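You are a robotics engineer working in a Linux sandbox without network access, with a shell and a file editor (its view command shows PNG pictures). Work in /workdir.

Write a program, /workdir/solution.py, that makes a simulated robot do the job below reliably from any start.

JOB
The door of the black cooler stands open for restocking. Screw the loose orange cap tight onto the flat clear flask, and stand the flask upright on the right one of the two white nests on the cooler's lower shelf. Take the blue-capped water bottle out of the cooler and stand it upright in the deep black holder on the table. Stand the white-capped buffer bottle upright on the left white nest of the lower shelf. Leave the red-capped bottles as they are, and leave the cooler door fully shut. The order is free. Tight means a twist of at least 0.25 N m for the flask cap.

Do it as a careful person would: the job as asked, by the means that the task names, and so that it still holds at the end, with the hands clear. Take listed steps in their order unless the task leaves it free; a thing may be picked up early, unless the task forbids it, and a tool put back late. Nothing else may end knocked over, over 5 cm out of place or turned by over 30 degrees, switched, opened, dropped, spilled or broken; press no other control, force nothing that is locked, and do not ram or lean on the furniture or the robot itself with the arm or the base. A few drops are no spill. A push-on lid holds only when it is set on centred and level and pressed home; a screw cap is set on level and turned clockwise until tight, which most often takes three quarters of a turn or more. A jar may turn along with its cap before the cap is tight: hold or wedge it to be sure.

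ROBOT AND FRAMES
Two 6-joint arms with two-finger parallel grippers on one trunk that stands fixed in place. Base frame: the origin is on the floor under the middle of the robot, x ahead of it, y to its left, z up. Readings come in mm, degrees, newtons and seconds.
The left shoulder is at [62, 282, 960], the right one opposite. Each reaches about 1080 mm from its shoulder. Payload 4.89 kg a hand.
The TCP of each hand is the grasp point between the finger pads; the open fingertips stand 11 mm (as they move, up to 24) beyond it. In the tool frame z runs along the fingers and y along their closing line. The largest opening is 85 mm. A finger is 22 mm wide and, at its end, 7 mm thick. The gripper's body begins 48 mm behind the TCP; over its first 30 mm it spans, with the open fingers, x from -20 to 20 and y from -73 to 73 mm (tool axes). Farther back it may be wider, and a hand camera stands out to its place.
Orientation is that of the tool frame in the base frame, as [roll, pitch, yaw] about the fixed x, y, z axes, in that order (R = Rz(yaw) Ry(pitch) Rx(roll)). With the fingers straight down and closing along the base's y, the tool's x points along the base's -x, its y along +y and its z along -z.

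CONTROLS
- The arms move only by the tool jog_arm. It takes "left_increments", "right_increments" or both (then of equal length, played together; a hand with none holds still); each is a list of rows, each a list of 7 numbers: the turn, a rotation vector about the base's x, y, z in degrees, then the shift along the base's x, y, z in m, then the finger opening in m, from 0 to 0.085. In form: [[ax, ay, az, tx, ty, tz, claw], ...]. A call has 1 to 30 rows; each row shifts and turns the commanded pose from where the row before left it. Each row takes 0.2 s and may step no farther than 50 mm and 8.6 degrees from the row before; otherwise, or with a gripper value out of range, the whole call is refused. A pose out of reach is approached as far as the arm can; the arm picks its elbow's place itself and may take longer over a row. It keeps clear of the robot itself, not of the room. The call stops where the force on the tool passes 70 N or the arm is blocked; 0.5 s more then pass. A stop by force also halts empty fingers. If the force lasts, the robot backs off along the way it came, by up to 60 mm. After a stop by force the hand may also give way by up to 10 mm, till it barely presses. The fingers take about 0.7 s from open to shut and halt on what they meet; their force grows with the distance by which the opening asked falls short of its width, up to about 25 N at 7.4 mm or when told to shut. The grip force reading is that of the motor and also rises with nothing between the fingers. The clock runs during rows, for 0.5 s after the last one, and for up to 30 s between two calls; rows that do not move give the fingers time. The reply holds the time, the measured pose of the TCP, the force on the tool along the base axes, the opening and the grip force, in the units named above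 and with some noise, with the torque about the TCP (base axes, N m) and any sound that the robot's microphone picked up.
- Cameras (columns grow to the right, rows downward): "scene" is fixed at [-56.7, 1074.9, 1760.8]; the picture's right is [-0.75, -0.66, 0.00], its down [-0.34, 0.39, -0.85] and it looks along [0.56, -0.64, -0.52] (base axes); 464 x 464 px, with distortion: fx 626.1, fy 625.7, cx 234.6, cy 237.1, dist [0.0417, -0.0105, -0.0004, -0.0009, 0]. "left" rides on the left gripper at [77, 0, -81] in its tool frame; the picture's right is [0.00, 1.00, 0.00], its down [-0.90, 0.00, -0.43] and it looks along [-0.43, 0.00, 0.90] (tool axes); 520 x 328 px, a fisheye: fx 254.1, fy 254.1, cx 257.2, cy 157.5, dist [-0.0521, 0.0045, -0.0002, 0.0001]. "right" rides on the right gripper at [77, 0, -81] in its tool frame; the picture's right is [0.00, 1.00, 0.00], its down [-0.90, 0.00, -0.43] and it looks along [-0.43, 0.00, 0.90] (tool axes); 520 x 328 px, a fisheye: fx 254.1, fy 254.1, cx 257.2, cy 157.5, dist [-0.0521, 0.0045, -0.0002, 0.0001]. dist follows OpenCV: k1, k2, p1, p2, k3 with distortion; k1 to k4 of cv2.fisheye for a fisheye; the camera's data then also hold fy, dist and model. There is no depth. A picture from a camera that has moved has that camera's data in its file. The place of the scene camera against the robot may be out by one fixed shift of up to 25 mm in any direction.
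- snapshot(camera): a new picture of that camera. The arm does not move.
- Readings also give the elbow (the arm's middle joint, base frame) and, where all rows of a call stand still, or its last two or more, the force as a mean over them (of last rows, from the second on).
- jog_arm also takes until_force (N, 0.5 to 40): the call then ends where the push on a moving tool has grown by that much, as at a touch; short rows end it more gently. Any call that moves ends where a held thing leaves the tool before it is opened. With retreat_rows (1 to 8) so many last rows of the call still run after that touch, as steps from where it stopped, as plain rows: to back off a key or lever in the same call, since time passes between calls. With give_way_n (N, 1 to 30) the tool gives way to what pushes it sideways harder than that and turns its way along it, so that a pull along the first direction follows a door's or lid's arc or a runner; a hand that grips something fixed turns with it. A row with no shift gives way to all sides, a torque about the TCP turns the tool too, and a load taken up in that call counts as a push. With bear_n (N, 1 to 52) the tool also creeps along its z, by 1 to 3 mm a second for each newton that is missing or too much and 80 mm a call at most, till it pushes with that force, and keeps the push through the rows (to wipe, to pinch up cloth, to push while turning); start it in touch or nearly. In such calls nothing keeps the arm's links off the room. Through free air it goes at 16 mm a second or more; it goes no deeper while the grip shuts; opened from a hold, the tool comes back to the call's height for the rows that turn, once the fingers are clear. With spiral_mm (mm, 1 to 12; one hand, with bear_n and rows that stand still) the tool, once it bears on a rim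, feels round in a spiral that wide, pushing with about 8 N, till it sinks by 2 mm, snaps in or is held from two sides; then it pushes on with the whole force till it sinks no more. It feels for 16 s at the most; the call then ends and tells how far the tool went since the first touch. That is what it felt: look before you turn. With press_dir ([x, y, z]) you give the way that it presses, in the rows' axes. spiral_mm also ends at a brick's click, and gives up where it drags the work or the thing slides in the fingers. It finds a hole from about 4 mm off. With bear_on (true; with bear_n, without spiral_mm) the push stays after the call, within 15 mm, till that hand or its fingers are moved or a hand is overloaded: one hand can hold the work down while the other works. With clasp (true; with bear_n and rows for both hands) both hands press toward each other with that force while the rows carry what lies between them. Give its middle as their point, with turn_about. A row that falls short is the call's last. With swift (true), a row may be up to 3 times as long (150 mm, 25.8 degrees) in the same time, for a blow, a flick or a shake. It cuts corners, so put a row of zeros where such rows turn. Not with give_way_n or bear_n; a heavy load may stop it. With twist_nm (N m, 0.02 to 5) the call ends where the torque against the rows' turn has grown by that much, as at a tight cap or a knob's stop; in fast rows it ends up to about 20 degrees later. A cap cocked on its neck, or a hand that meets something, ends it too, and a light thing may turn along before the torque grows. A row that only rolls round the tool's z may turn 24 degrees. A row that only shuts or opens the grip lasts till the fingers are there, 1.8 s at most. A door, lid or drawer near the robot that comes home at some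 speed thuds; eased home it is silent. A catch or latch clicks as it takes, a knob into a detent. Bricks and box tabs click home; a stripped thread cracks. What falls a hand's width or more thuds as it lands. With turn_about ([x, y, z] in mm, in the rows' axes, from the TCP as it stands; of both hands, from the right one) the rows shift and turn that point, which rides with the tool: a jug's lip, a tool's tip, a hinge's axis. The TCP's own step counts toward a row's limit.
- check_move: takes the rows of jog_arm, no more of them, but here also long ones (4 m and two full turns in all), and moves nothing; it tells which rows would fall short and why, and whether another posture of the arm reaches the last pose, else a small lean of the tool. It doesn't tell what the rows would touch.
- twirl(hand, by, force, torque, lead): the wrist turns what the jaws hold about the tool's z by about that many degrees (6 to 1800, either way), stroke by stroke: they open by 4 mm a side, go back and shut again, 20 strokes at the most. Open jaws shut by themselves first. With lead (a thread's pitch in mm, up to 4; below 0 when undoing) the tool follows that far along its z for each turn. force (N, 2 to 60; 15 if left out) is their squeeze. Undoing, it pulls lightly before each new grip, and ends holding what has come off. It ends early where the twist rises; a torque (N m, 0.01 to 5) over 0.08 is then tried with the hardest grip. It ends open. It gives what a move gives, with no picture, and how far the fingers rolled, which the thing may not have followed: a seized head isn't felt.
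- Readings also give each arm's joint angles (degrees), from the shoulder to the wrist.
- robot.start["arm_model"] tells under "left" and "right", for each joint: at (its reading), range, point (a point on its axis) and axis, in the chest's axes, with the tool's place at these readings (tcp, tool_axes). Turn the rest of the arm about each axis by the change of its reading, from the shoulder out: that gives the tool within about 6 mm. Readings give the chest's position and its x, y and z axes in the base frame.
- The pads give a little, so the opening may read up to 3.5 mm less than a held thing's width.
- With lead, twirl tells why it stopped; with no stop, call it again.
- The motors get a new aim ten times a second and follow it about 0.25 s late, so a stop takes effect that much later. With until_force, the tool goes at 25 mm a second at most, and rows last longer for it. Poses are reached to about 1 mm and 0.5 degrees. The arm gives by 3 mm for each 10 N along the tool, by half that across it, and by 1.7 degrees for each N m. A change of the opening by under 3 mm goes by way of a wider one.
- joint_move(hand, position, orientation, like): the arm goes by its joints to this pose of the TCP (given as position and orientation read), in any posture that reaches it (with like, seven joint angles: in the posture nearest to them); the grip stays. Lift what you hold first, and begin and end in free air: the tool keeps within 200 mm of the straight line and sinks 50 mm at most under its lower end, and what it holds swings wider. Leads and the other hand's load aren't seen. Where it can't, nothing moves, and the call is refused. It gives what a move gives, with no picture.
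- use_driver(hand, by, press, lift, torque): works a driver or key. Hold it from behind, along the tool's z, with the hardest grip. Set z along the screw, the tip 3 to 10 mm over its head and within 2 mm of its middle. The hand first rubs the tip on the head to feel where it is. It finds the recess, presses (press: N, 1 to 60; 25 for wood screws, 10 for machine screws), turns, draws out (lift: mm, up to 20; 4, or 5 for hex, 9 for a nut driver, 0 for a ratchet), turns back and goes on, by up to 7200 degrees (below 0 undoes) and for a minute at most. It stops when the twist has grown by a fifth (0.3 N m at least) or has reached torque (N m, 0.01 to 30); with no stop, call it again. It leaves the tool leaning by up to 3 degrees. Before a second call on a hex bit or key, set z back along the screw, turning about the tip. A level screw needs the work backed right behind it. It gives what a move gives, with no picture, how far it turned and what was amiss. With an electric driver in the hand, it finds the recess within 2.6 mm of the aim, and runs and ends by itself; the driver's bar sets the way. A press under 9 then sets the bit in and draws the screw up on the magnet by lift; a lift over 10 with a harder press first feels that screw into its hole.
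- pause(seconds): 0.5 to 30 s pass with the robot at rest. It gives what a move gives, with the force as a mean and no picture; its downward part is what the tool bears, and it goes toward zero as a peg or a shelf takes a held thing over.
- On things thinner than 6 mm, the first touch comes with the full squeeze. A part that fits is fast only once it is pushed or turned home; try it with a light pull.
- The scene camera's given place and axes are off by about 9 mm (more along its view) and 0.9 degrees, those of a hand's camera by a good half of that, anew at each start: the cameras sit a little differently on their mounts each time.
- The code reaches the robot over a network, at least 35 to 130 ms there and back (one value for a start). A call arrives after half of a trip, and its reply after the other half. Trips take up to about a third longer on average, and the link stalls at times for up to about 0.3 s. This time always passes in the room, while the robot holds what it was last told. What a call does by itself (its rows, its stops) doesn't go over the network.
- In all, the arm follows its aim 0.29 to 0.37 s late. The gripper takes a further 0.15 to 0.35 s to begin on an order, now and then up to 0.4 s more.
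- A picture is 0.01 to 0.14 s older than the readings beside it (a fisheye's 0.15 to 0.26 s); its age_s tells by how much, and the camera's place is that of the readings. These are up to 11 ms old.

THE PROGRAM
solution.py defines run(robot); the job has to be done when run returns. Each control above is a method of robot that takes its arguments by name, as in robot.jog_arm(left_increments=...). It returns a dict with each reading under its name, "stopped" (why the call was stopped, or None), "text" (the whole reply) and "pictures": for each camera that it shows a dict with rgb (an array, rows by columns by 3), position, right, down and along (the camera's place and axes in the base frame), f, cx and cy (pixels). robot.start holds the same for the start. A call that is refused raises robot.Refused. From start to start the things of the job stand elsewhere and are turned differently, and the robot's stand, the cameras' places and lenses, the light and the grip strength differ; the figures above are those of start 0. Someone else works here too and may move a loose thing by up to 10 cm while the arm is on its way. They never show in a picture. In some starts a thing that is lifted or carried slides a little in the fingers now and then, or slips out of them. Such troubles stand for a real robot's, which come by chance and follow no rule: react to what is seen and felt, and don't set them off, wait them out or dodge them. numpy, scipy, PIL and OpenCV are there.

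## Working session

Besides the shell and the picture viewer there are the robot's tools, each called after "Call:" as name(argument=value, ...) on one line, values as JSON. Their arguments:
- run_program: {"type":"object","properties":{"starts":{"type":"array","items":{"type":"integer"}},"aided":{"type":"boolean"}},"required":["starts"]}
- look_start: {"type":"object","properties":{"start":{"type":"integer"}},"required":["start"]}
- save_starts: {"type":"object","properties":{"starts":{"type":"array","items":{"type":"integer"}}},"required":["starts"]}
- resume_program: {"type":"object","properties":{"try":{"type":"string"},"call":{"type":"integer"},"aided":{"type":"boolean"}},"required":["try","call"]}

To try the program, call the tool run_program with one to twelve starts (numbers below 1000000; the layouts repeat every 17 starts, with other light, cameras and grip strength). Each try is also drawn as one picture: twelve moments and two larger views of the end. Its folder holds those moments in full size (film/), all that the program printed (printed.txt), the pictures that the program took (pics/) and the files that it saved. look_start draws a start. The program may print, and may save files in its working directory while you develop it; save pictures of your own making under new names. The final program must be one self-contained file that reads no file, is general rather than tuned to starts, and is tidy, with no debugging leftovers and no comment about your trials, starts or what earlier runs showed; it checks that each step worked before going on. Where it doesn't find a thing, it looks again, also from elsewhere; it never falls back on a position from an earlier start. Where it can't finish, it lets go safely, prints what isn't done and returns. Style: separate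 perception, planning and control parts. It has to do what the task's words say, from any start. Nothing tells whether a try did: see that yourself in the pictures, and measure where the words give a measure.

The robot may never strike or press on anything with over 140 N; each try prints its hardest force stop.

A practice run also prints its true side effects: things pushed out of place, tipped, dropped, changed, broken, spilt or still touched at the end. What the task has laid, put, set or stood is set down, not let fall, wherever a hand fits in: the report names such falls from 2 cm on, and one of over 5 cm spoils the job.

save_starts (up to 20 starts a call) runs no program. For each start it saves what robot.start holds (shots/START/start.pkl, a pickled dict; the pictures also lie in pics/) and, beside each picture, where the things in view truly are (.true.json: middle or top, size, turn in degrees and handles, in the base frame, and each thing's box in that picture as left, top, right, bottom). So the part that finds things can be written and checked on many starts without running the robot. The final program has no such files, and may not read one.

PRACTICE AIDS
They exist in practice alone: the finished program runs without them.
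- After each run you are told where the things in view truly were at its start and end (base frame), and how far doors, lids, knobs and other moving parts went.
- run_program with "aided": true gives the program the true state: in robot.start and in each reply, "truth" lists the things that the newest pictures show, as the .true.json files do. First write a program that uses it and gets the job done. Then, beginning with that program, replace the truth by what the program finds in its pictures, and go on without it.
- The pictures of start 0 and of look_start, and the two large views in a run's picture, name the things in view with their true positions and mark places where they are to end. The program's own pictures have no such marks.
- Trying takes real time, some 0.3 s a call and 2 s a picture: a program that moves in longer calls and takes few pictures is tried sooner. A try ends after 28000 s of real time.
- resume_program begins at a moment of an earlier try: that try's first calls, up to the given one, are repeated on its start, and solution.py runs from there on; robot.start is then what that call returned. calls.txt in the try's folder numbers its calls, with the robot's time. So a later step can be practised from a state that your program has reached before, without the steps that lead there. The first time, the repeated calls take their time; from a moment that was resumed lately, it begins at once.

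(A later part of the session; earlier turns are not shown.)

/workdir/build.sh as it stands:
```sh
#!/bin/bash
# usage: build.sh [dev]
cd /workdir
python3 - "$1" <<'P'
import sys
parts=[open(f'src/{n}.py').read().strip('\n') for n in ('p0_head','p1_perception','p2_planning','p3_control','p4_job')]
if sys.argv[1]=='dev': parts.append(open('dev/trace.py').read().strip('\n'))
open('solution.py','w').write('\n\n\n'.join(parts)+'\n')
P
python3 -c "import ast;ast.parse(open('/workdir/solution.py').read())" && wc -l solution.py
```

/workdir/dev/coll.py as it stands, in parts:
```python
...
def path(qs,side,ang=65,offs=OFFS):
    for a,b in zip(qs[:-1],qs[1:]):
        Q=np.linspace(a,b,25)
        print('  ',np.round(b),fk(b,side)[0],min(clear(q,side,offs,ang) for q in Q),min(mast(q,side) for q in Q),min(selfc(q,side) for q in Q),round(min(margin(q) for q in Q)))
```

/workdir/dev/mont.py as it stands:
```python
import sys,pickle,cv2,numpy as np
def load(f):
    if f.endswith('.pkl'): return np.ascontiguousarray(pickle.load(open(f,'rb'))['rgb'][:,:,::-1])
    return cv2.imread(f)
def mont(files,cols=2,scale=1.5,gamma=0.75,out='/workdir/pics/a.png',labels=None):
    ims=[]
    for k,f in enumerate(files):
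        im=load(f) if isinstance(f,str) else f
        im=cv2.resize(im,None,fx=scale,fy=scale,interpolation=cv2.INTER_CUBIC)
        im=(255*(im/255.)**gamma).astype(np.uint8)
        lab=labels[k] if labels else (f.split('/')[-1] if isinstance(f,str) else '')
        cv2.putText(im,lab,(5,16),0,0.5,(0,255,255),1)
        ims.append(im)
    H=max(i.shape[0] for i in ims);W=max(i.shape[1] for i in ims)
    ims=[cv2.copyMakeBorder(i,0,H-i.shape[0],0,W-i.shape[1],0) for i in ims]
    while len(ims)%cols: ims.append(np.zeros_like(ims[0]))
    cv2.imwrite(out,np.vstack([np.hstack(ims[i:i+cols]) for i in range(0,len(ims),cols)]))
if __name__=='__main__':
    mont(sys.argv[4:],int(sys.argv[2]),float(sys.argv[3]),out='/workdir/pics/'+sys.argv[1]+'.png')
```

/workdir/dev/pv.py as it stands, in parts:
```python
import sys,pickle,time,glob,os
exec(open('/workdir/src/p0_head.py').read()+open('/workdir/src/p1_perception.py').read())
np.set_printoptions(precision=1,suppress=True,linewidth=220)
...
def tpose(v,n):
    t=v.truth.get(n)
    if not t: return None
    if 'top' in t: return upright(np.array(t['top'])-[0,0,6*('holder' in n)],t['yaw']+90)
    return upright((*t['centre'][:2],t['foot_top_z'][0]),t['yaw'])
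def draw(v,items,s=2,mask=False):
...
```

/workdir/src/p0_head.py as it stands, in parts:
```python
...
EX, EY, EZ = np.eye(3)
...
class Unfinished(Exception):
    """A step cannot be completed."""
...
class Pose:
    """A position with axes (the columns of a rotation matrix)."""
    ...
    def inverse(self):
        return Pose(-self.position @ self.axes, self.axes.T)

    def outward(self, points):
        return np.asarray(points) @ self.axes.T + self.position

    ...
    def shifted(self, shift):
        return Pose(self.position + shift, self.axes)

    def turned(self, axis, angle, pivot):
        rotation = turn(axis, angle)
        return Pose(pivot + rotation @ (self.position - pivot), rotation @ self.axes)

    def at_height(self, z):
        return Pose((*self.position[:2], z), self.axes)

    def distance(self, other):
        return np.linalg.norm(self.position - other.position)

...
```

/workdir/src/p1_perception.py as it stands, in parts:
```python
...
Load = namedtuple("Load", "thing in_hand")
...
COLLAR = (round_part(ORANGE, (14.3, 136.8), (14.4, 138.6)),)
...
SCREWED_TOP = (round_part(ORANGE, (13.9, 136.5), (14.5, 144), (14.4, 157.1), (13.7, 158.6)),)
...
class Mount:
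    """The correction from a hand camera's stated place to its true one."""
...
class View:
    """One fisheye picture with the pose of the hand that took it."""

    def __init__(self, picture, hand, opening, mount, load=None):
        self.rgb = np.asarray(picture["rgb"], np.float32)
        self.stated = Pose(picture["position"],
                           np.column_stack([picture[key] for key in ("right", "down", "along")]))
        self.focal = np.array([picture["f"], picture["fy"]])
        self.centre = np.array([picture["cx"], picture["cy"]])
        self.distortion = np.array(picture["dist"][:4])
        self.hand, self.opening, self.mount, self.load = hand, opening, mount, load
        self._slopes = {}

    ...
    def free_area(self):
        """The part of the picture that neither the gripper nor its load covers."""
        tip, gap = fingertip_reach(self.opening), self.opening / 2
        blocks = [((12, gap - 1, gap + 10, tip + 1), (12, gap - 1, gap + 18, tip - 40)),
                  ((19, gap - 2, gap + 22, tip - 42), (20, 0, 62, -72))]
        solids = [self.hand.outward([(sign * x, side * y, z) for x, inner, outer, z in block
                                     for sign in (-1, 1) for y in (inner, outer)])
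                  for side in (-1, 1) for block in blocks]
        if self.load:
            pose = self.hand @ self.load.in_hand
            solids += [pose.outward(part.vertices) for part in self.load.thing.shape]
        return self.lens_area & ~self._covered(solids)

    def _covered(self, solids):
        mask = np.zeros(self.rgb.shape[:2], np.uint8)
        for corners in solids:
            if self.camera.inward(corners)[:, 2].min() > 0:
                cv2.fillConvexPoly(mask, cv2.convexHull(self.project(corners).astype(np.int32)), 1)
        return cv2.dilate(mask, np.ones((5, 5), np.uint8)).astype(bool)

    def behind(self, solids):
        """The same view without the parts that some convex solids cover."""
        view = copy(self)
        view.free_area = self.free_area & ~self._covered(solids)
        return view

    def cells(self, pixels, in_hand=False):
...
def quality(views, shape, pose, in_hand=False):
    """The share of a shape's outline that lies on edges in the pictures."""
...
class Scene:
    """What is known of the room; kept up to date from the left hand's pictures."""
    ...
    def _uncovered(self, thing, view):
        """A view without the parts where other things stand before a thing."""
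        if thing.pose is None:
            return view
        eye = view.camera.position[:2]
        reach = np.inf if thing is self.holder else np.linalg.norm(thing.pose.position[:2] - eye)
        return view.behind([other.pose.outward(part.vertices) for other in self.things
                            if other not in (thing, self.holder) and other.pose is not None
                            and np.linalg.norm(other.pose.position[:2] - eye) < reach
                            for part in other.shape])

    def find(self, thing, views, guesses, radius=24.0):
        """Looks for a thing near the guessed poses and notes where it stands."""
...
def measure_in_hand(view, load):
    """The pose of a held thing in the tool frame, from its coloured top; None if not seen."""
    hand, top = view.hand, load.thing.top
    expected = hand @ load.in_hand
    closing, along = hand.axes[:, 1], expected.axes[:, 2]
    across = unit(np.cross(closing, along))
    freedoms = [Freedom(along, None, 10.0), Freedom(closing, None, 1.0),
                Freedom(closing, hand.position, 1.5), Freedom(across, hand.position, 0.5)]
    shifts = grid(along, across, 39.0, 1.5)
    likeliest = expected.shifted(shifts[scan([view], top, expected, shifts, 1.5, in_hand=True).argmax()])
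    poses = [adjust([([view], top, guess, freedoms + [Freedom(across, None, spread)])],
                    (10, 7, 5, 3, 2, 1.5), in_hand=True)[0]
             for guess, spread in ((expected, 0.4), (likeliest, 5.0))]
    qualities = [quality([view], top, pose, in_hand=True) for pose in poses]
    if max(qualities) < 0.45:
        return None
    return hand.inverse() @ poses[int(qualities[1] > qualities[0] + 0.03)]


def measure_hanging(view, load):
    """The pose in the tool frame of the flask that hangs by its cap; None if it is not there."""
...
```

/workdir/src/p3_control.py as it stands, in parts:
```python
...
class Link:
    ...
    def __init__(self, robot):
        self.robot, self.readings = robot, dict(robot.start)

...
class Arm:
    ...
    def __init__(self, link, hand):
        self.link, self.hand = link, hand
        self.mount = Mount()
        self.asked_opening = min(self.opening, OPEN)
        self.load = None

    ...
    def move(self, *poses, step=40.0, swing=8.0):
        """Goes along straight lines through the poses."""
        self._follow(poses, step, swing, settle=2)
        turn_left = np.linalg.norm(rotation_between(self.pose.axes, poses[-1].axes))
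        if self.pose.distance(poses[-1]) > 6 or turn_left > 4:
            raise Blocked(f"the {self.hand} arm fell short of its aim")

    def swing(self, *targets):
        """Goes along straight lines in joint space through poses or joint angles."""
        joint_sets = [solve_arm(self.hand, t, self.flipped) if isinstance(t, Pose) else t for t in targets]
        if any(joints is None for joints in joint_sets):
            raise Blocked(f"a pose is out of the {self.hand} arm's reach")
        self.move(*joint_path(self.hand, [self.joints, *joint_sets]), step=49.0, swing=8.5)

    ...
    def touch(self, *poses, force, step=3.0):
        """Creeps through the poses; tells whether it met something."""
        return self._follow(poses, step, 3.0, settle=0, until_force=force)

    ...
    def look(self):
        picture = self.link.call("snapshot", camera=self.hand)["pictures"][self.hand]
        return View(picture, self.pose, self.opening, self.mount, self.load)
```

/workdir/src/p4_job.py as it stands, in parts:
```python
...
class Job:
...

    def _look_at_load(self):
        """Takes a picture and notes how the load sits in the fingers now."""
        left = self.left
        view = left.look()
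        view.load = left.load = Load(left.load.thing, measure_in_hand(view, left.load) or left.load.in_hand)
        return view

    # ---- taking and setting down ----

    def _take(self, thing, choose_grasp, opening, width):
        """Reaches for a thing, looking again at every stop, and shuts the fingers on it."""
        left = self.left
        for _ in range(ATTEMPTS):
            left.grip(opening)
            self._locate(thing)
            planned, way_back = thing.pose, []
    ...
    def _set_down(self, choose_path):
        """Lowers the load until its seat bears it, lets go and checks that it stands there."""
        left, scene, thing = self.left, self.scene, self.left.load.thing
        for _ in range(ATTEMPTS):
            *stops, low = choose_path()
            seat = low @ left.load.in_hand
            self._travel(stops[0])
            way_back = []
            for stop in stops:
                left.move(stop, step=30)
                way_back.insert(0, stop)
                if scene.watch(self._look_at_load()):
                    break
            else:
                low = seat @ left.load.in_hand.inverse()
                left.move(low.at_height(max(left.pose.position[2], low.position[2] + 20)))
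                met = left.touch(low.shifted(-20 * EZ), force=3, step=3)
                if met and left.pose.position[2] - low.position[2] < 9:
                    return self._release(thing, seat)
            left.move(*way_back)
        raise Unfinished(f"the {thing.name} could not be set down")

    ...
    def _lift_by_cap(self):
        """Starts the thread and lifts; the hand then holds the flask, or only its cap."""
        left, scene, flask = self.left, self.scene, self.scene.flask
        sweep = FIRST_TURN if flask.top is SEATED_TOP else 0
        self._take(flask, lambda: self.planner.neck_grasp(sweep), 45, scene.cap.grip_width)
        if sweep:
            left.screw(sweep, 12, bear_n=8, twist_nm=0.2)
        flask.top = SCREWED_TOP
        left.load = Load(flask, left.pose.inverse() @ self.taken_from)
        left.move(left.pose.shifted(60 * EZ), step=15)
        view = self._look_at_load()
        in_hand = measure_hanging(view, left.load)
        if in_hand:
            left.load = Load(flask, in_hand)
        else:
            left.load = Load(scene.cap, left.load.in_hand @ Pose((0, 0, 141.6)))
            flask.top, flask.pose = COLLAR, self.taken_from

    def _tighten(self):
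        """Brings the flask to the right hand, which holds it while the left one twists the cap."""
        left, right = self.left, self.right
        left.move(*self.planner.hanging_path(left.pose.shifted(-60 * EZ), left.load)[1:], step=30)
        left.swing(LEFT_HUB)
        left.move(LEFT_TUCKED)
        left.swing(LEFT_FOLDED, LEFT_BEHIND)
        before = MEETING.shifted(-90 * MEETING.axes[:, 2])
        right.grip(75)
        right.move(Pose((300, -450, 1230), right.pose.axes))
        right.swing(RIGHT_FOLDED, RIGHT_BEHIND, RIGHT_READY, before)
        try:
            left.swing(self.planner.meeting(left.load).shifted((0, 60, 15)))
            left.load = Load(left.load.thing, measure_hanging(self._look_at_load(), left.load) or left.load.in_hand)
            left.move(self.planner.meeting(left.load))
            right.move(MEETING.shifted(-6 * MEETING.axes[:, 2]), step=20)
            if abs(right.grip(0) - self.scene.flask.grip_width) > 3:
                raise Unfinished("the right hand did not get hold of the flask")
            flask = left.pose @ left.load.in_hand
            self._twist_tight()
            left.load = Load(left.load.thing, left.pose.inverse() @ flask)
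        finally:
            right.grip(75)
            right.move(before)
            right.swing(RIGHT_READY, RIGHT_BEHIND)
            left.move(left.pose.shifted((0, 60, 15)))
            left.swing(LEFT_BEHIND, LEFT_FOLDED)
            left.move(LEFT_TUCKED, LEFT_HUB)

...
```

```bash
cd /workdir; cut -c1-230 runs/018_start9/log.txt; ls runs/018_start9/pics | tr '\n' ' '
```

```text
[1 2s] jog_arm survey {} l [519.4, 131.0, 1250.4] w 85.1 F [0.4, 0.8, -0.1] T [0.02, -0.02, -0.01] q6 -2.2 
[2 2s] snapshot survey {'camera': 'left'} l None w None F None T None q6 0 
[3 5s] jog_arm survey {} l [668.9, -22.7, 1229.3] w 85.1 F [-0.1, -0.7, 0.3] T [0.02, 0.0, 0.0] q6 17.3 
[4 5s] snapshot survey {'camera': 'left'} l None w None F None T None q6 0 
[5 8s] jog_arm survey {} l [605.8, 197.7, 1230.6] w 85.1 F [-0.1, 0.5, -0.3] T [0.01, 0.03, -0.03] q6 -0.8 
[6 11s] jog_arm _travel {} l [682.5, 478.9, 1149.5] w 85.1 F [-0.9, -0.2, -0.6] T [0.01, 0.03, 0.02] q6 -17.3 
[7 11s] snapshot _look_from {'camera': 'left'} l None w None F None T None q6 0 
[8 15s] jog_arm _travel {} l [802.8, 519.0, 1090.1] w 85.1 F [0.2, 0.2, -0.1] T [0.0, 0.01, -0.03] q6 -96.8 
[9 15s] snapshot _look_from {'camera': 'left'} l None w None F None T None q6 0 
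[10 19s] jog_arm _travel {} l [833.4, 479.0, 1079.5] w 85.1 F [0.0, -0.2, -0.1] T [-0.04, -0.02, -0.01] q6 -13.8 
[11 19s] snapshot _look_from {'camera': 'left'} l None w None F None T None q6 0 
[12 23s] jog_arm _travel {} l [812.8, 459.7, 1090.5] w 85.1 F [0.4, -0.4, 0.5] T [0.02, 0.03, 0.02] q6 77.4 
[13 23s] snapshot _look_from {'camera': 'left'} l None w None F None T None q6 0 
[13 23s]    find orange cap True q 0.98 guesses 90 err [ 0.8 -0.   0.  -0. ]
[13 23s]    find flask True q 0.92 guesses 90 err [ 1.2  0.2  0.  -0.2]
[13 23s]    find buffer bottle True q 0.84 guesses 90 err [ 0.3  0.5  0.  -0. ]
[13 23s]    find black holder True q 0.72 guesses 90 err [ 0.1 -0.1  0.  -0.3]
[13 23s]    find water bottle True q 0.95 guesses 64 err [0.4 0.1 0.  0. ]
[14 31s] jog_arm _take {} l [812.8, 459.7, 1090.4] w 50.6 F [0.4, 0.4, -0.2] T [0.02, 0.0, 0.01] q6 77.4 
[15 32s] jog_arm _take {} l [812.8, 459.7, 1090.4] w 50.6 F [0.2, -0.4, 0.0] T [-0.01, 0.01, 0.02] q6 77.4 
[16 36s] jog_arm _travel {} l [901.3, 500.0, 1030.0] w 50.6 F [-0.4, -0.3, -0.5] T [-0.01, 0.0, -0.02] q6 -14.5 
[17 38s] jog_arm _take {} l [901.3, 500.0, 1030.0] w 50.6 F [-0.4, -0.4, 0.0] T [-0.01, -0.03, 0.0] q6 -14.5 
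[18 38s] snapshot _take {'camera': 'left'} l None w None F None T None q6 0 
[18 38s]    find orange cap True q 0.99 guesses 1 err [ 0.6 -0.4  0.  -0. ]
[18 38s]    find flask True q 0.94 guesses 1 err [ 0.6 -0.1  0.   0.6]
[19 40s] jog_arm _take {} l [900.3, 498.9, 896.6] w 50.6 F [-0.5, -0.2, -0.4] T [0.0, -0.05, -0.01] q6 -14.4 
[20 40s] snapshot _take {'camera': 'left'} l None w None F None T None q6 0 
[20 40s]    find orange cap True q 0.98 guesses 1 err [ 0.3 -0.   0.  -0. ]
[21 44s] jog_arm _take {'until_force': 8} l [900.0, 501.2, 825.8] w 50.6 F [0.9, 0.1, 1.2] T [-0.02, -0.01, -0.01] q6 -14.6 
[22 46s] jog_arm _take {} l [900.1, 501.2, 826.0] w 28.4 F [-0.4, 0.1, -0.6] T [0.0, 0.01, 0.0] q6 -14.7 
[23 47s] jog_arm _take {} l [900.1, 501.2, 826.0] w 28.4 F [0.2, 0.1, -0.1] T [-0.01, 0.02, 0.02] q6 -14.7 
[24 49s] jog_arm _lift {} l [900.0, 500.1, 886.1] w 28.4 F [0.0, 0.0, -0.1] T [-0.01, 0.0, -0.03] q6 -14.6 
[25 51s] jog_arm _lift {} l [900.0, 501.1, 1029.3] w 28.4 F [-0.5, 0.8, -0.8] T [-0.02, 0.01, 0.03] q6 -14.7 
[26 53s] jog_arm _seat_cap {} l [899.9, 347.0, 1030.8] w 28.4 F [0.8, -0.1, -0.9] T [-0.01, 0.03, -0.02] q6 -4.7 
[27 53s] snapshot _look_at_load {'camera': 'left'} l None w None F None T None q6 0 
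[27 53s]     in_hand orange cap change [ 0.8  0.2 -0.6] tilt 0.3 err [-0.8  0.2 -0.1] true tilt 1 yaw err -89.8
[27 53s]    find flask True q 0.97 guesses 1 err [ 0.3 -0.4  0.  -0. ]
[28 54s] jog_arm _hook_cap {} l [900.8, 355.2, 992.6] w 28.4 F [0.6, 0.4, -0.5] T [-0.02, -0.04, -0.03] q6 -9.5 
[29 57s] jog_arm _hook_cap {'until_force': 2} l [900.9, 354.8, 978.1] w 28.4 F [-0.5, 0.0, 1.4] T [0.01, 0.0, 0.01] q6 -9.5 stopped in row 10 (left hand): the force on the tool changed by as much as was asked; the 
[30 61s] jog_arm _hook_cap {} l [901.7, 345.1, 976.6] w 28.4 F [0.2, 0.4, -0.3] T [-0.06, 0.03, 0.02] q6 -4.5 
[31 63s] jog_arm _hook_cap {'until_force': 3} l [901.0, 345.3, 971.7] w 28.4 F [-0.3, 0.6, 0.0] T [0.04, 0.02, -0.02] q6 -4.5 stopped in row 5 (left hand): the force on the tool changed by as much as was asked; the c
[31 63s] hook True 0 z -9.7
[32 64s] jog_arm _seat_cap {} l [901.0, 345.3, 971.7] w 45.9 F [-0.5, -0.7, -0.4] T [-0.01, 0.0, 0.01] q6 -4.5 
[33 65s] jog_arm _seat_cap {} l [901.0, 345.3, 971.7] w 45.9 F [0.7, -0.5, -0.3] T [0.01, 0.02, -0.01] q6 -4.5 
[34 66s] jog_arm _seat_cap {} l [900.8, 345.9, 1029.4] w 45.9 F [0.2, 0.6, 0.3] T [0.02, 0.04, -0.02] q6 -4.5 
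[35 67s] jog_arm _take {} l [900.9, 345.8, 1029.4] w 45.9 F [0.6, 0.9, -0.6] T [0.03, -0.02, 0.02] q6 -4.5 
[36 68s] jog_arm _take {} l [900.8, 345.8, 1029.4] w 45.9 F [0.5, 0.8, -0.1] T [0.0, 0.01, 0.01] q6 -4.5 
[37 71s] jog_arm _travel {} l [900.7, 345.2, 1029.9] w 45.9 F [-0.6, 0.1, 0.1] T [-0.01, -0.01, -0.01] q6 25.9 
[38 72s] jog_arm _take {} l [900.7, 345.2, 1029.8] w 45.9 F [0.1, 0.2, 0.7] T [-0.02, -0.02, 0.02] q6 25.9 
[39 72s] snapshot _take {'camera': 'left'} l None w None F None T None q6 0 
[39 72s]    find flask True q 0.96 guesses 1 err [ 0.6  0.4  0.  -0.4]
[39 72s]    find buffer bottle True q 0.6 guesses 1 err [ 0.3  0.9  0.  -0. ]
[40 74s] jog_arm _take {} l [899.7, 346.2, 997.0] w 45.9 F [-0.4, 0.7, 0.2] T [-0.01, 0.02, -0.01] q6 25.8 
[41 74s] snapshot _take {'camera': 'left'} l None w None F None T None q6 0 
[41 74s]    find flask True q 0.96 guesses 1 err [ 0.7  0.4  0.  -0.5]
[42 76s] jog_arm _take {'until_force': 8} l [900.5, 343.7, 963.2] w 45.9 F [1.0, -0.1, 0.0] T [0.02, 0.0, -0.02] q6 26.1 
[43 77s] jog_arm _take {} l [900.6, 343.7, 963.0] w 28.3 F [0.6, 0.4, 0.5] T [-0.01, 0.0, -0.01] q6 26.1 
[44 78s] jog_arm _take {} l [900.6, 343.7, 963.0] w 28.3 F [0.7, -0.3, 0.2] T [-0.02, 0.0, 0.02] q6 26.1 
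[45 82s] jog_arm _lift_by_cap {'bear_n': 8, 'twist_nm': 0.2} l [900.1, 343.8, 961.0] w 28.3 F [-1.1, -1.2, 8.7] T [-0.06, 0.09, 0.03] q6 -142.2 
[46 84s] jog_arm _lift_by_cap {} l [900.3, 344.2, 1016.8] w 28.3 F [0.0, -0.4, -0.1] T [0.02, -0.01, 0.0] q6 -142.2 
[47 84s] snapshot _look_at_load {'camera': 'left'} l None w None F None T None q6 0 
[47 84s]     in_hand flask change [ 2.7 -1.1 -3.2] tilt 0.1 err [1.2 1.6 3. ] true tilt 0 yaw err 5.6
[47 84s] hanging None flask
[48 90s] jog_arm _seat_cap {} l [904.1, 344.3, 1028.2] w 28.3 F [-0.2, -0.1, -1.2] T [0.0, -0.02, 0.01] q6 -3.4 
[49 90s] snapshot _look_at_load {'camera': 'left'} l None w None F None T None q6 0 
[49 90s]     in_hand orange cap change [ 0.   0.7 -0.9] tilt 0.3 err [-2.   0.6  2.4] true tilt 0 yaw err -10.9
[49 90s]    find flask False q 0.01 guesses 1 err None
[49 90s]    find flask False q 0.36 guesses 90 err None
[50 93s] jog_arm _travel {} l [690.9, 479.2, 1150.8] w 28.3 F [0.2, 0.2, -0.9] T [0.0, 0.01, 0.0] q6 -17.6 
[51 93s] snapshot _look_from {'camera': 'left'} l None w None F None T None q6 0 
[51 93s]    find flask False q 0.41 guesses 90 err None
[52 97s] jog_arm _travel {} l [809.6, 520.3, 1089.5] w 28.3 F [0.0, 0.2, 0.0] T [-0.01, -0.01, 0.01] q6 -97.8 
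[53 97s] snapshot _look_from {'camera': 'left'} l None w None F None T None q6 0 
[53 97s]    find flask False q 0.38 guesses 90 err None
[54 102s] jog_arm _travel {} l [840.7, 479.9, 1080.0] w 28.3 F [0.9, 0.0, -0.8] T [0.0, 0.01, 0.0] q6 -14.3 
[55 102s] snapshot _look_from {'camera': 'left'} l None w None F None T None q6 0 
[55 102s]    find flask False q 0.35 guesses 90 err None
[56 106s] jog_arm _travel {} l [820.6, 459.7, 1089.8] w 28.3 F [-0.3, 1.5, 1.1] T [-0.02, 0.02, -0.01] q6 76.9 
[57 106s] snapshot _look_from {'camera': 'left'} l None w None F None T None q6 0 
[57 106s]    find flask False q 0.39 guesses 90 err None
[58 113s] jog_arm _travel {} l [887.3, 365.4, 1043.4] w 28.3 F [-0.2, 0.0, 0.6] T [0.03, -0.01, 0.01] q6 -100.3 
[59 116s] jog_arm _travel {} l [898.2, 341.5, 1030.0] w 28.3 F [0.6, 0.3, -0.7] T [0.0, 0.01, -0.02] q6 -141.8 
[60 117s] jog_arm _set_down {} l [898.2, 341.4, 1030.6] w 28.3 F [0.5, 0.4, 0.0] T [-0.02, 0.0, -0.01] q6 -142.3 
[61 117s] snapshot _look_at_load {'camera': 'left'} l None w None F None T None q6 0 
[61 117s]     in_hand orange cap change [ 2.4 -0.3 -2. ] tilt 0.2 err [3.4 3.1 3.8] true tilt 0 yaw err -10.7
[61 117s]    find black holder True q 0.5 guesses 1 err [ 1.1  0.9  0.  -0.3]
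[62 119s] jog_arm _set_down {} l [900.7, 340.5, 949.6] w 28.3 F [-0.8, 0.3, 3.1] T [-0.04, 0.02, 0.01] q6 -141.6 stopped in row 7 (left hand): the force on the tool passed its limit at 70 N (the readings
[62 119s] STOP _set_down stopped in row 7 (left hand): the force on the tool passed its limit at 70 N (the readings are from after the 
[62 119s] SLID _set_down orange cap [1. 0. 9.] -> [ 1. -0. -2.] tilt 0 -> 1 z 952.0
[62 119s] SLID _set_down flask [ 2. -0. 83.] -> [-0. -1. 72.] tilt 0 -> 1 z 878.0
000_left.json 000_left.png 000_right.json 000_right.png 000_scene.json 000_scene.png 002_left.json 002_left.png 005_left.json 005_left.png 009_left.json 009_left.png 011_left.json 011_left.png 014_left.json 014_left.png 016_left.json 016_left.png 023_left.json 023_left.png 025_left.json 025_left.png 034_left.json 034_left.png 050_left.json 050_left.png 052_left.json 052_left.png 060_left.json 060_left.png 063_left.json 063_left.png 065_left.json 065_left.png 068_left.json 068_left.png 070_left.json 070_left.png 073_left.json 073_left.png 078_left.json 078_left.png 
```

```bash
cd /workdir/dev; cat >> pv.py <<'E'
def loadrun(folder):
    """views of a traced run, by call number"""
    folder=glob.glob(f'/workdir/runs/{folder}*')[0] if not folder.startswith('/') else folder
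    metas=pickle.load(open(folder+'/views.pkl','rb'));files=sorted(f for f in glob.glob(folder+'/pics/*.png') if not os.path.basename(f).startswith('000'))
    assert len(files)==len(metas),(len(files),len(metas))
    V={};sc=Scene();TH={t.name:t for t in sc.things}
    for d,f in zip(metas,files):
        d=dict(d,rgb=cv2.imread(f)[:,:,::-1]);m=Mount();m.error=d['mount']
        v=View(d,Pose(d['tcp'],d['R']),d['w'],m,d['load'] and Load(TH[d['load'][0]],Pose(*d['load'][1:])));v.truth={t['name']:t for t in d['truth']};V[d['n']]=v
    return V,sc
E
cat > t10.py <<'E'
from pv import *
V,sc=loadrun('018_start9');sc.flask.top=SCREWED_TOP
ims=[]
for n in (47,49,51,55):
    v=V[n];p=tpose(v,'culture flask');print(n,quality([v],sc.flask.body,p),quality([v],sc.flask.body,p,True))
    ims.append(draw(v,[(sc.flask.shape,p)],mask=True))
cv2.imwrite('/workdir/pics/a.png',np.vstack([np.hstack(ims[:2]),np.hstack(ims[2:])])[::1,::1])
E
python3 t10.py
```

```text
47 0.0 0.6950973292771307
49 0.9118490316282389 0.7588211328470017
51 0.6877398035968377 0.5709256364661366
55 0.7818716316410826 0.6381534676474143
```

View /workdir/pics/a.png

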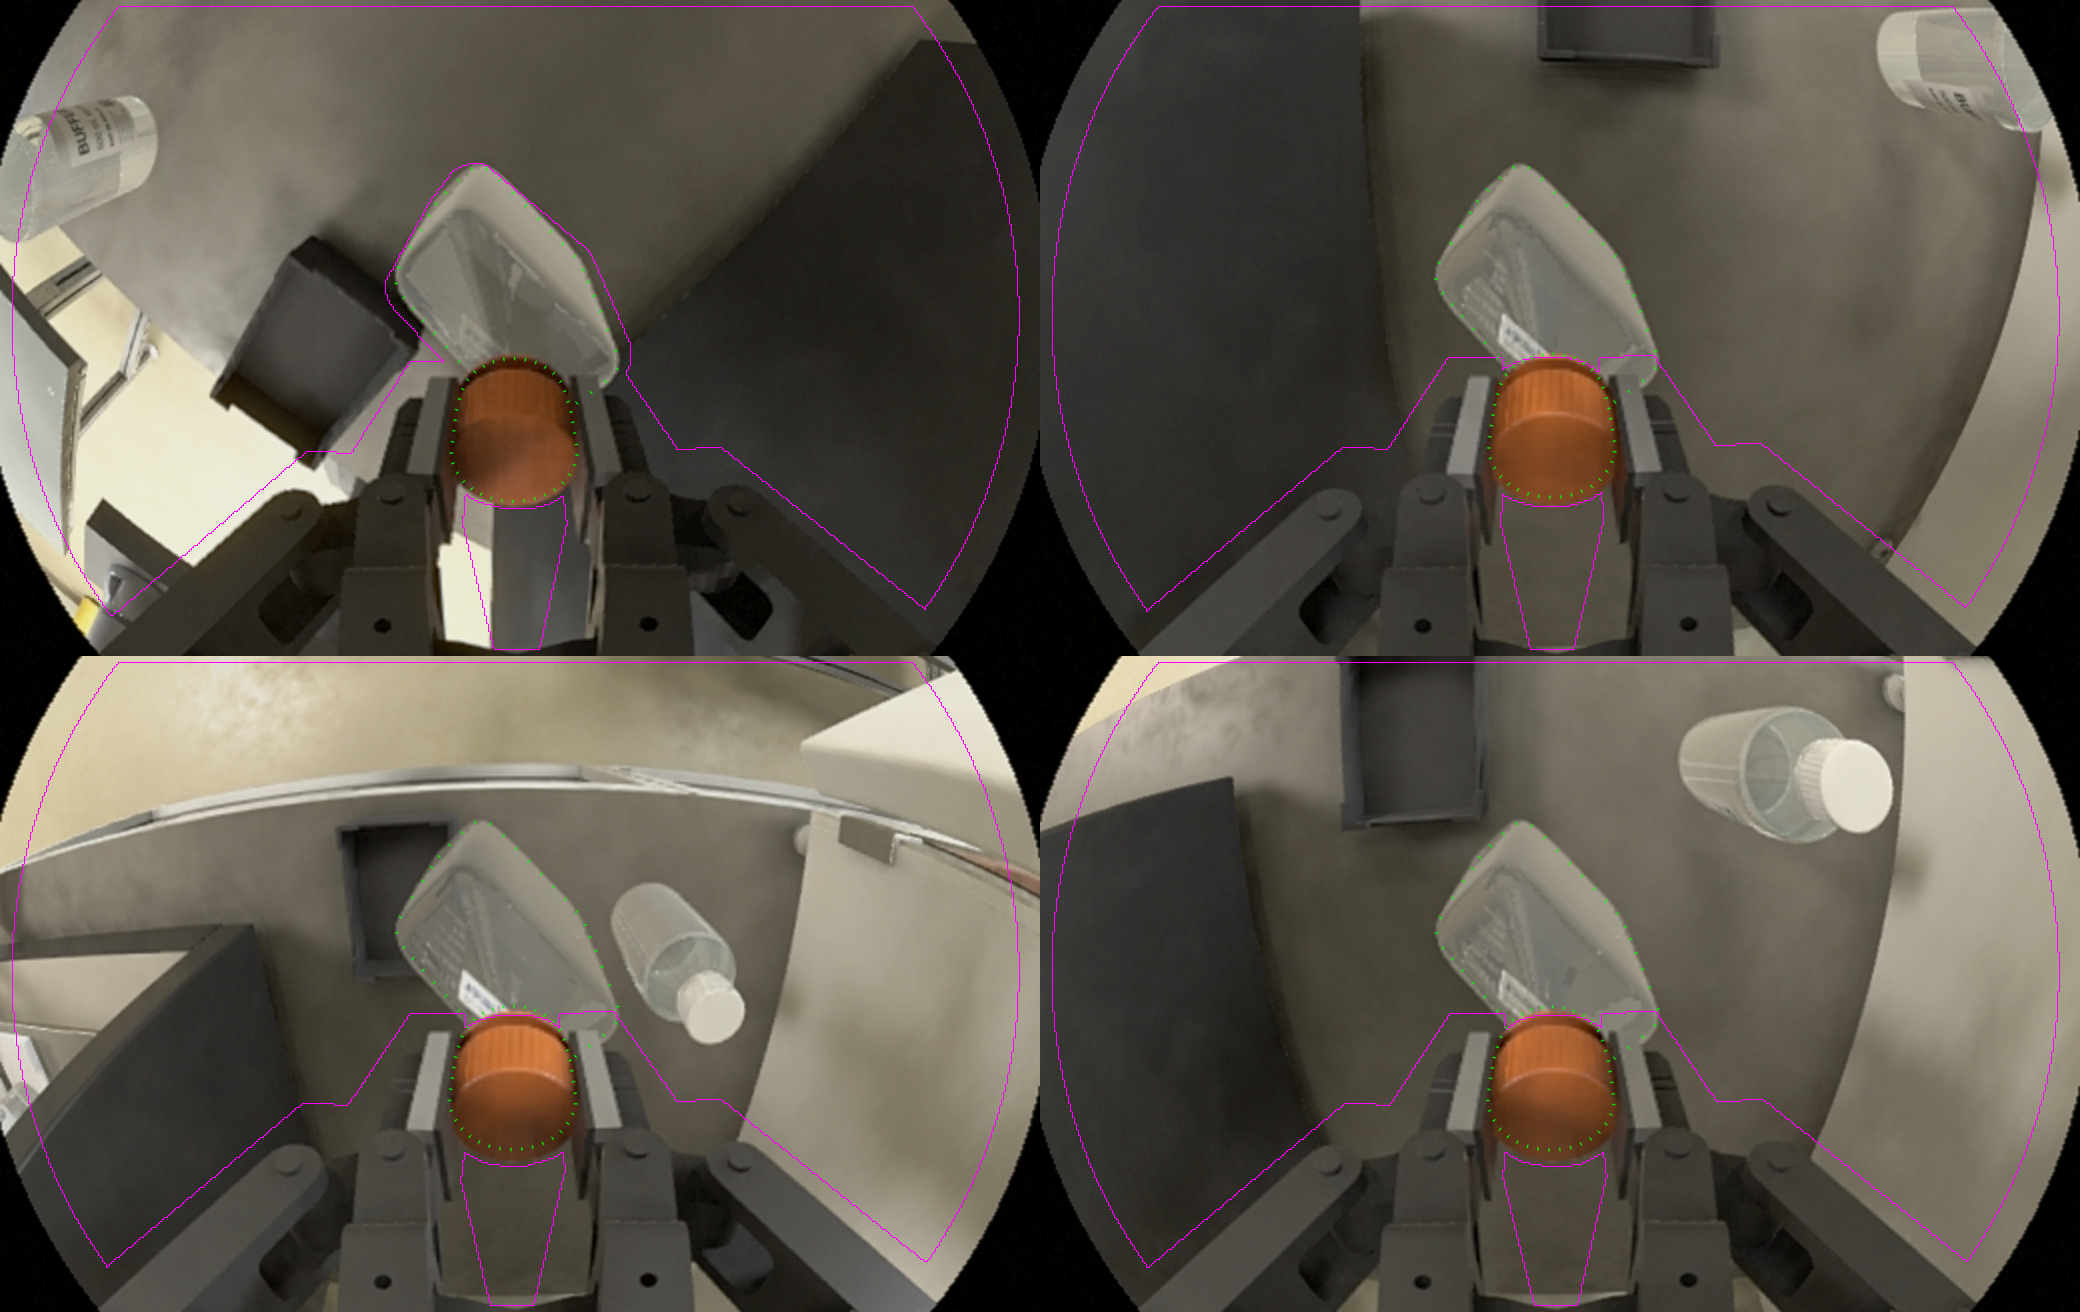

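```bash
cd /workdir; python3 - <<'E'
p=open('src/p1_perception.py').read()
p=p.replace("def __init__(self, picture, hand, opening, mount, load=None):","def __init__(self, picture, hand, opening, mount):")
p=p.replace("self.hand, self.opening, self.mount, self.load = hand, opening, mount, load","self.hand, self.opening, self.mount = hand, opening, mount")
p=p.replace('''        """The part of the picture that neither the gripper nor its load covers."""''','''        """The part of the picture that the gripper does not cover."""''')
p=p.replace('''        if self.load:
            pose = self.hand @ self.load.in_hand
            solids += [pose.outward(part.vertices) for part in self.load.thing.shape]
''','')
p=p.replace('''    def behind(self, solids):
        """The same view without the parts that some convex solids cover."""
        view = copy(self)
        view.free_area = self.free_area & ~self._covered(solids)
        return view
''','''    def behind(self, covers):
        """The same view without the parts that some (shape, pose) covers hide."""
        view = copy(self)
        view.free_area = self.free_area & ~self._covered(
            [pose.outward(part.vertices) for shape, pose in covers for part in shape])
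        return view
''')
p=p.replace('''        return view.behind([other.pose.outward(part.vertices) for other in self.things
                            if other not in (thing, self.holder) and other.pose is not None
                            and np.linalg.norm(other.pose.position[:2] - eye) < reach
                            for part in other.shape])''','''        return view.behind([(other.shape, other.pose) for other in self.things
                            if other not in (thing, self.holder) and other.pose is not None
                            and np.linalg.norm(other.pose.position[:2] - eye) < reach])''')
p=p.replace('''    """The pose of a held thing in the tool frame, from its coloured top; None if not seen."""''','''    """The pose of a held thing in the tool frame, corrected if its coloured top shows a slide."""''')
p=p.replace('''    if max(qualities) < 0.45:
        return None
    return hand.inverse() @ poses[int(qualities[1] > qualities[0] + 0.03)]
''','''    seen = hand.inverse() @ poses[int(qualities[1] > qualities[0] + 0.03)]
    seen = seen.shifted((load.in_hand.position - seen.position) * EY)
    slid = max(qualities) > 0.45 and seen.distance(load.in_hand) > (5.0 if load.thing.body else 2.5)
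    return seen if slid else load.in_hand
''')
open('src/p1_perception.py','w').write(p)
p=open('src/p3_control.py').read()
p=p.replace("self.opening, self.mount, self.load)","self.opening, self.mount)")
open('src/p3_control.py','w').write(p)
p=open('src/p4_job.py').read()
a=p.index("    def _look_at_load(");b=p.index("    # ---- taking and setting down")
p=p[:a]+'''    def _look_at_load(self):
        """Notes how the load sits in the fingers now, and returns the view past it."""
        left, thing = self.left, self.left.load.thing
        view = left.look()
        left.load = Load(thing, measure_in_hand(view, left.load))
        return view.behind([(thing.shape, view.hand @ left.load.in_hand)])

'''+p[b:]
a=p.index("        flask.top = SCREWED_TOP\n");b=p.index("    def _tighten(")
p=p[:a]+'''        left.load = Load(flask, left.pose.inverse() @ self.taken_from)
        left.move(left.pose.shifted(60 * EZ), step=15)
        for _ in range(3):
            view = left.look()
            flask.top = COLLAR
            if scene.find(flask, [view], [self.taken_from]):
                left.load = Load(scene.cap, left.load.in_hand @ Pose((0, 0, 143)))
                return
            flask.top = SCREWED_TOP
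            if self._sight_hanging(view):
                return
            left.swing(left.pose.turned(EZ, 40, left.pose.position))
        raise Unfinished("the flask was lost from sight")

    def _sight_hanging(self, view):
        left = self.left
        in_hand = measure_hanging(view, Load(left.load.thing, measure_in_hand(view, left.load)))
        left.load = Load(left.load.thing, in_hand or left.load.in_hand)
        return in_hand is not None

'''+p[b:]
p=p.replace("            left.load = Load(left.load.thing, measure_hanging(self._look_at_load(), left.load) or left.load.in_hand)\n","            self._sight_hanging(left.look())\n")
p=p.replace('''                left.move(low.at_height(max(left.pose.position[2], low.position[2] + 20)))
                met = left.touch(low.shifted(-20 * EZ), force=3, step=3)
''','''                met = left.touch(low.shifted(20 * EZ), low.shifted(-20 * EZ), force=3, step=3)
''')
open('src/p4_job.py','w').write(p)
p=open('dev/pv.py').read()
p=p.replace("d['w'],m,d['load'] and Load(TH[d['load'][0]],Pose(*d['load'][1:])));","d['w'],m);v.load=d['load'] and Load(TH[d['load'][0]],Pose(*d['load'][1:]));")
open('dev/pv.py','w').write(p)
E
./build.sh dev
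```

```text
1605 solution.py
```

Call:
run_program(starts=[9], aided=true)

```text
start 9: the program ran to its end; ended at 372 s after 191 calls; force stops 0; side effects: none; picture: runs/019_start9/film.png
truly, at the start (base frame, mm): culture flask middle [900.0, 346.0, 878.0], turned -90.0 degrees; lower right cooler nest top [850.0, -135.0, 1015.0], turned -90.0 degrees; sterile water bottle middle [866.0, -1.0, 1103.0], turned -23.0 degrees; deep plate holder seat top [740.0, 386.0, 806.0], turned -90.0 degrees; buffer bottle middle [769.0, 606.0, 888.0], turned 78.0 degrees; lower left cooler nest top [850.0, 0.0, 1015.0], turned -90.0 degrees; cooler door middle [458.0, -206.0, 1289.0], turned to 65.0 degrees (shut 0.0, open 120.0)
truly, at the end (base frame, mm): culture flask middle [851.0, -137.0, 1093.0], turned 159.0 degrees; lower right cooler nest top [850.0, -135.0, 1015.0], turned -90.0 degrees; sterile water bottle middle [740.0, 388.0, 894.0], turned -17.0 degrees; deep plate holder seat top [740.0, 386.0, 806.0], turned -90.0 degrees; buffer bottle middle [851.0, 0.0, 1103.0], turned 66.0 degrees; lower left cooler nest top [850.0, 0.0, 1015.0], turned -90.0 degrees; cooler door middle [729.0, -50.0, 1289.0], turned to -0.0 degrees (shut 0.0, open 120.0); bottle cap middle [740.0, 388.0, 975.0], turned -17.0 degrees; bottle cap middle [851.0, 0.0, 1184.0], turned 66.0 degrees; deep plate holder middle [740.0, 386.0, 821.0], turned -90.0 degrees; bottle cap middle [950.0, 145.0, 1170.0], turned -86.0 degrees; medium bottle middle [950.0, 145.0, 1409.0], turned -95.0 degrees
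truly, parts that move: cooler door turns from 0 (shut) to 120 (open) degrees: 65 at the start, -0 to 65 on the way, -0 at the end
[59] hanging None flask
The job is done.
calls 191 t 371.6 cpu 13
```

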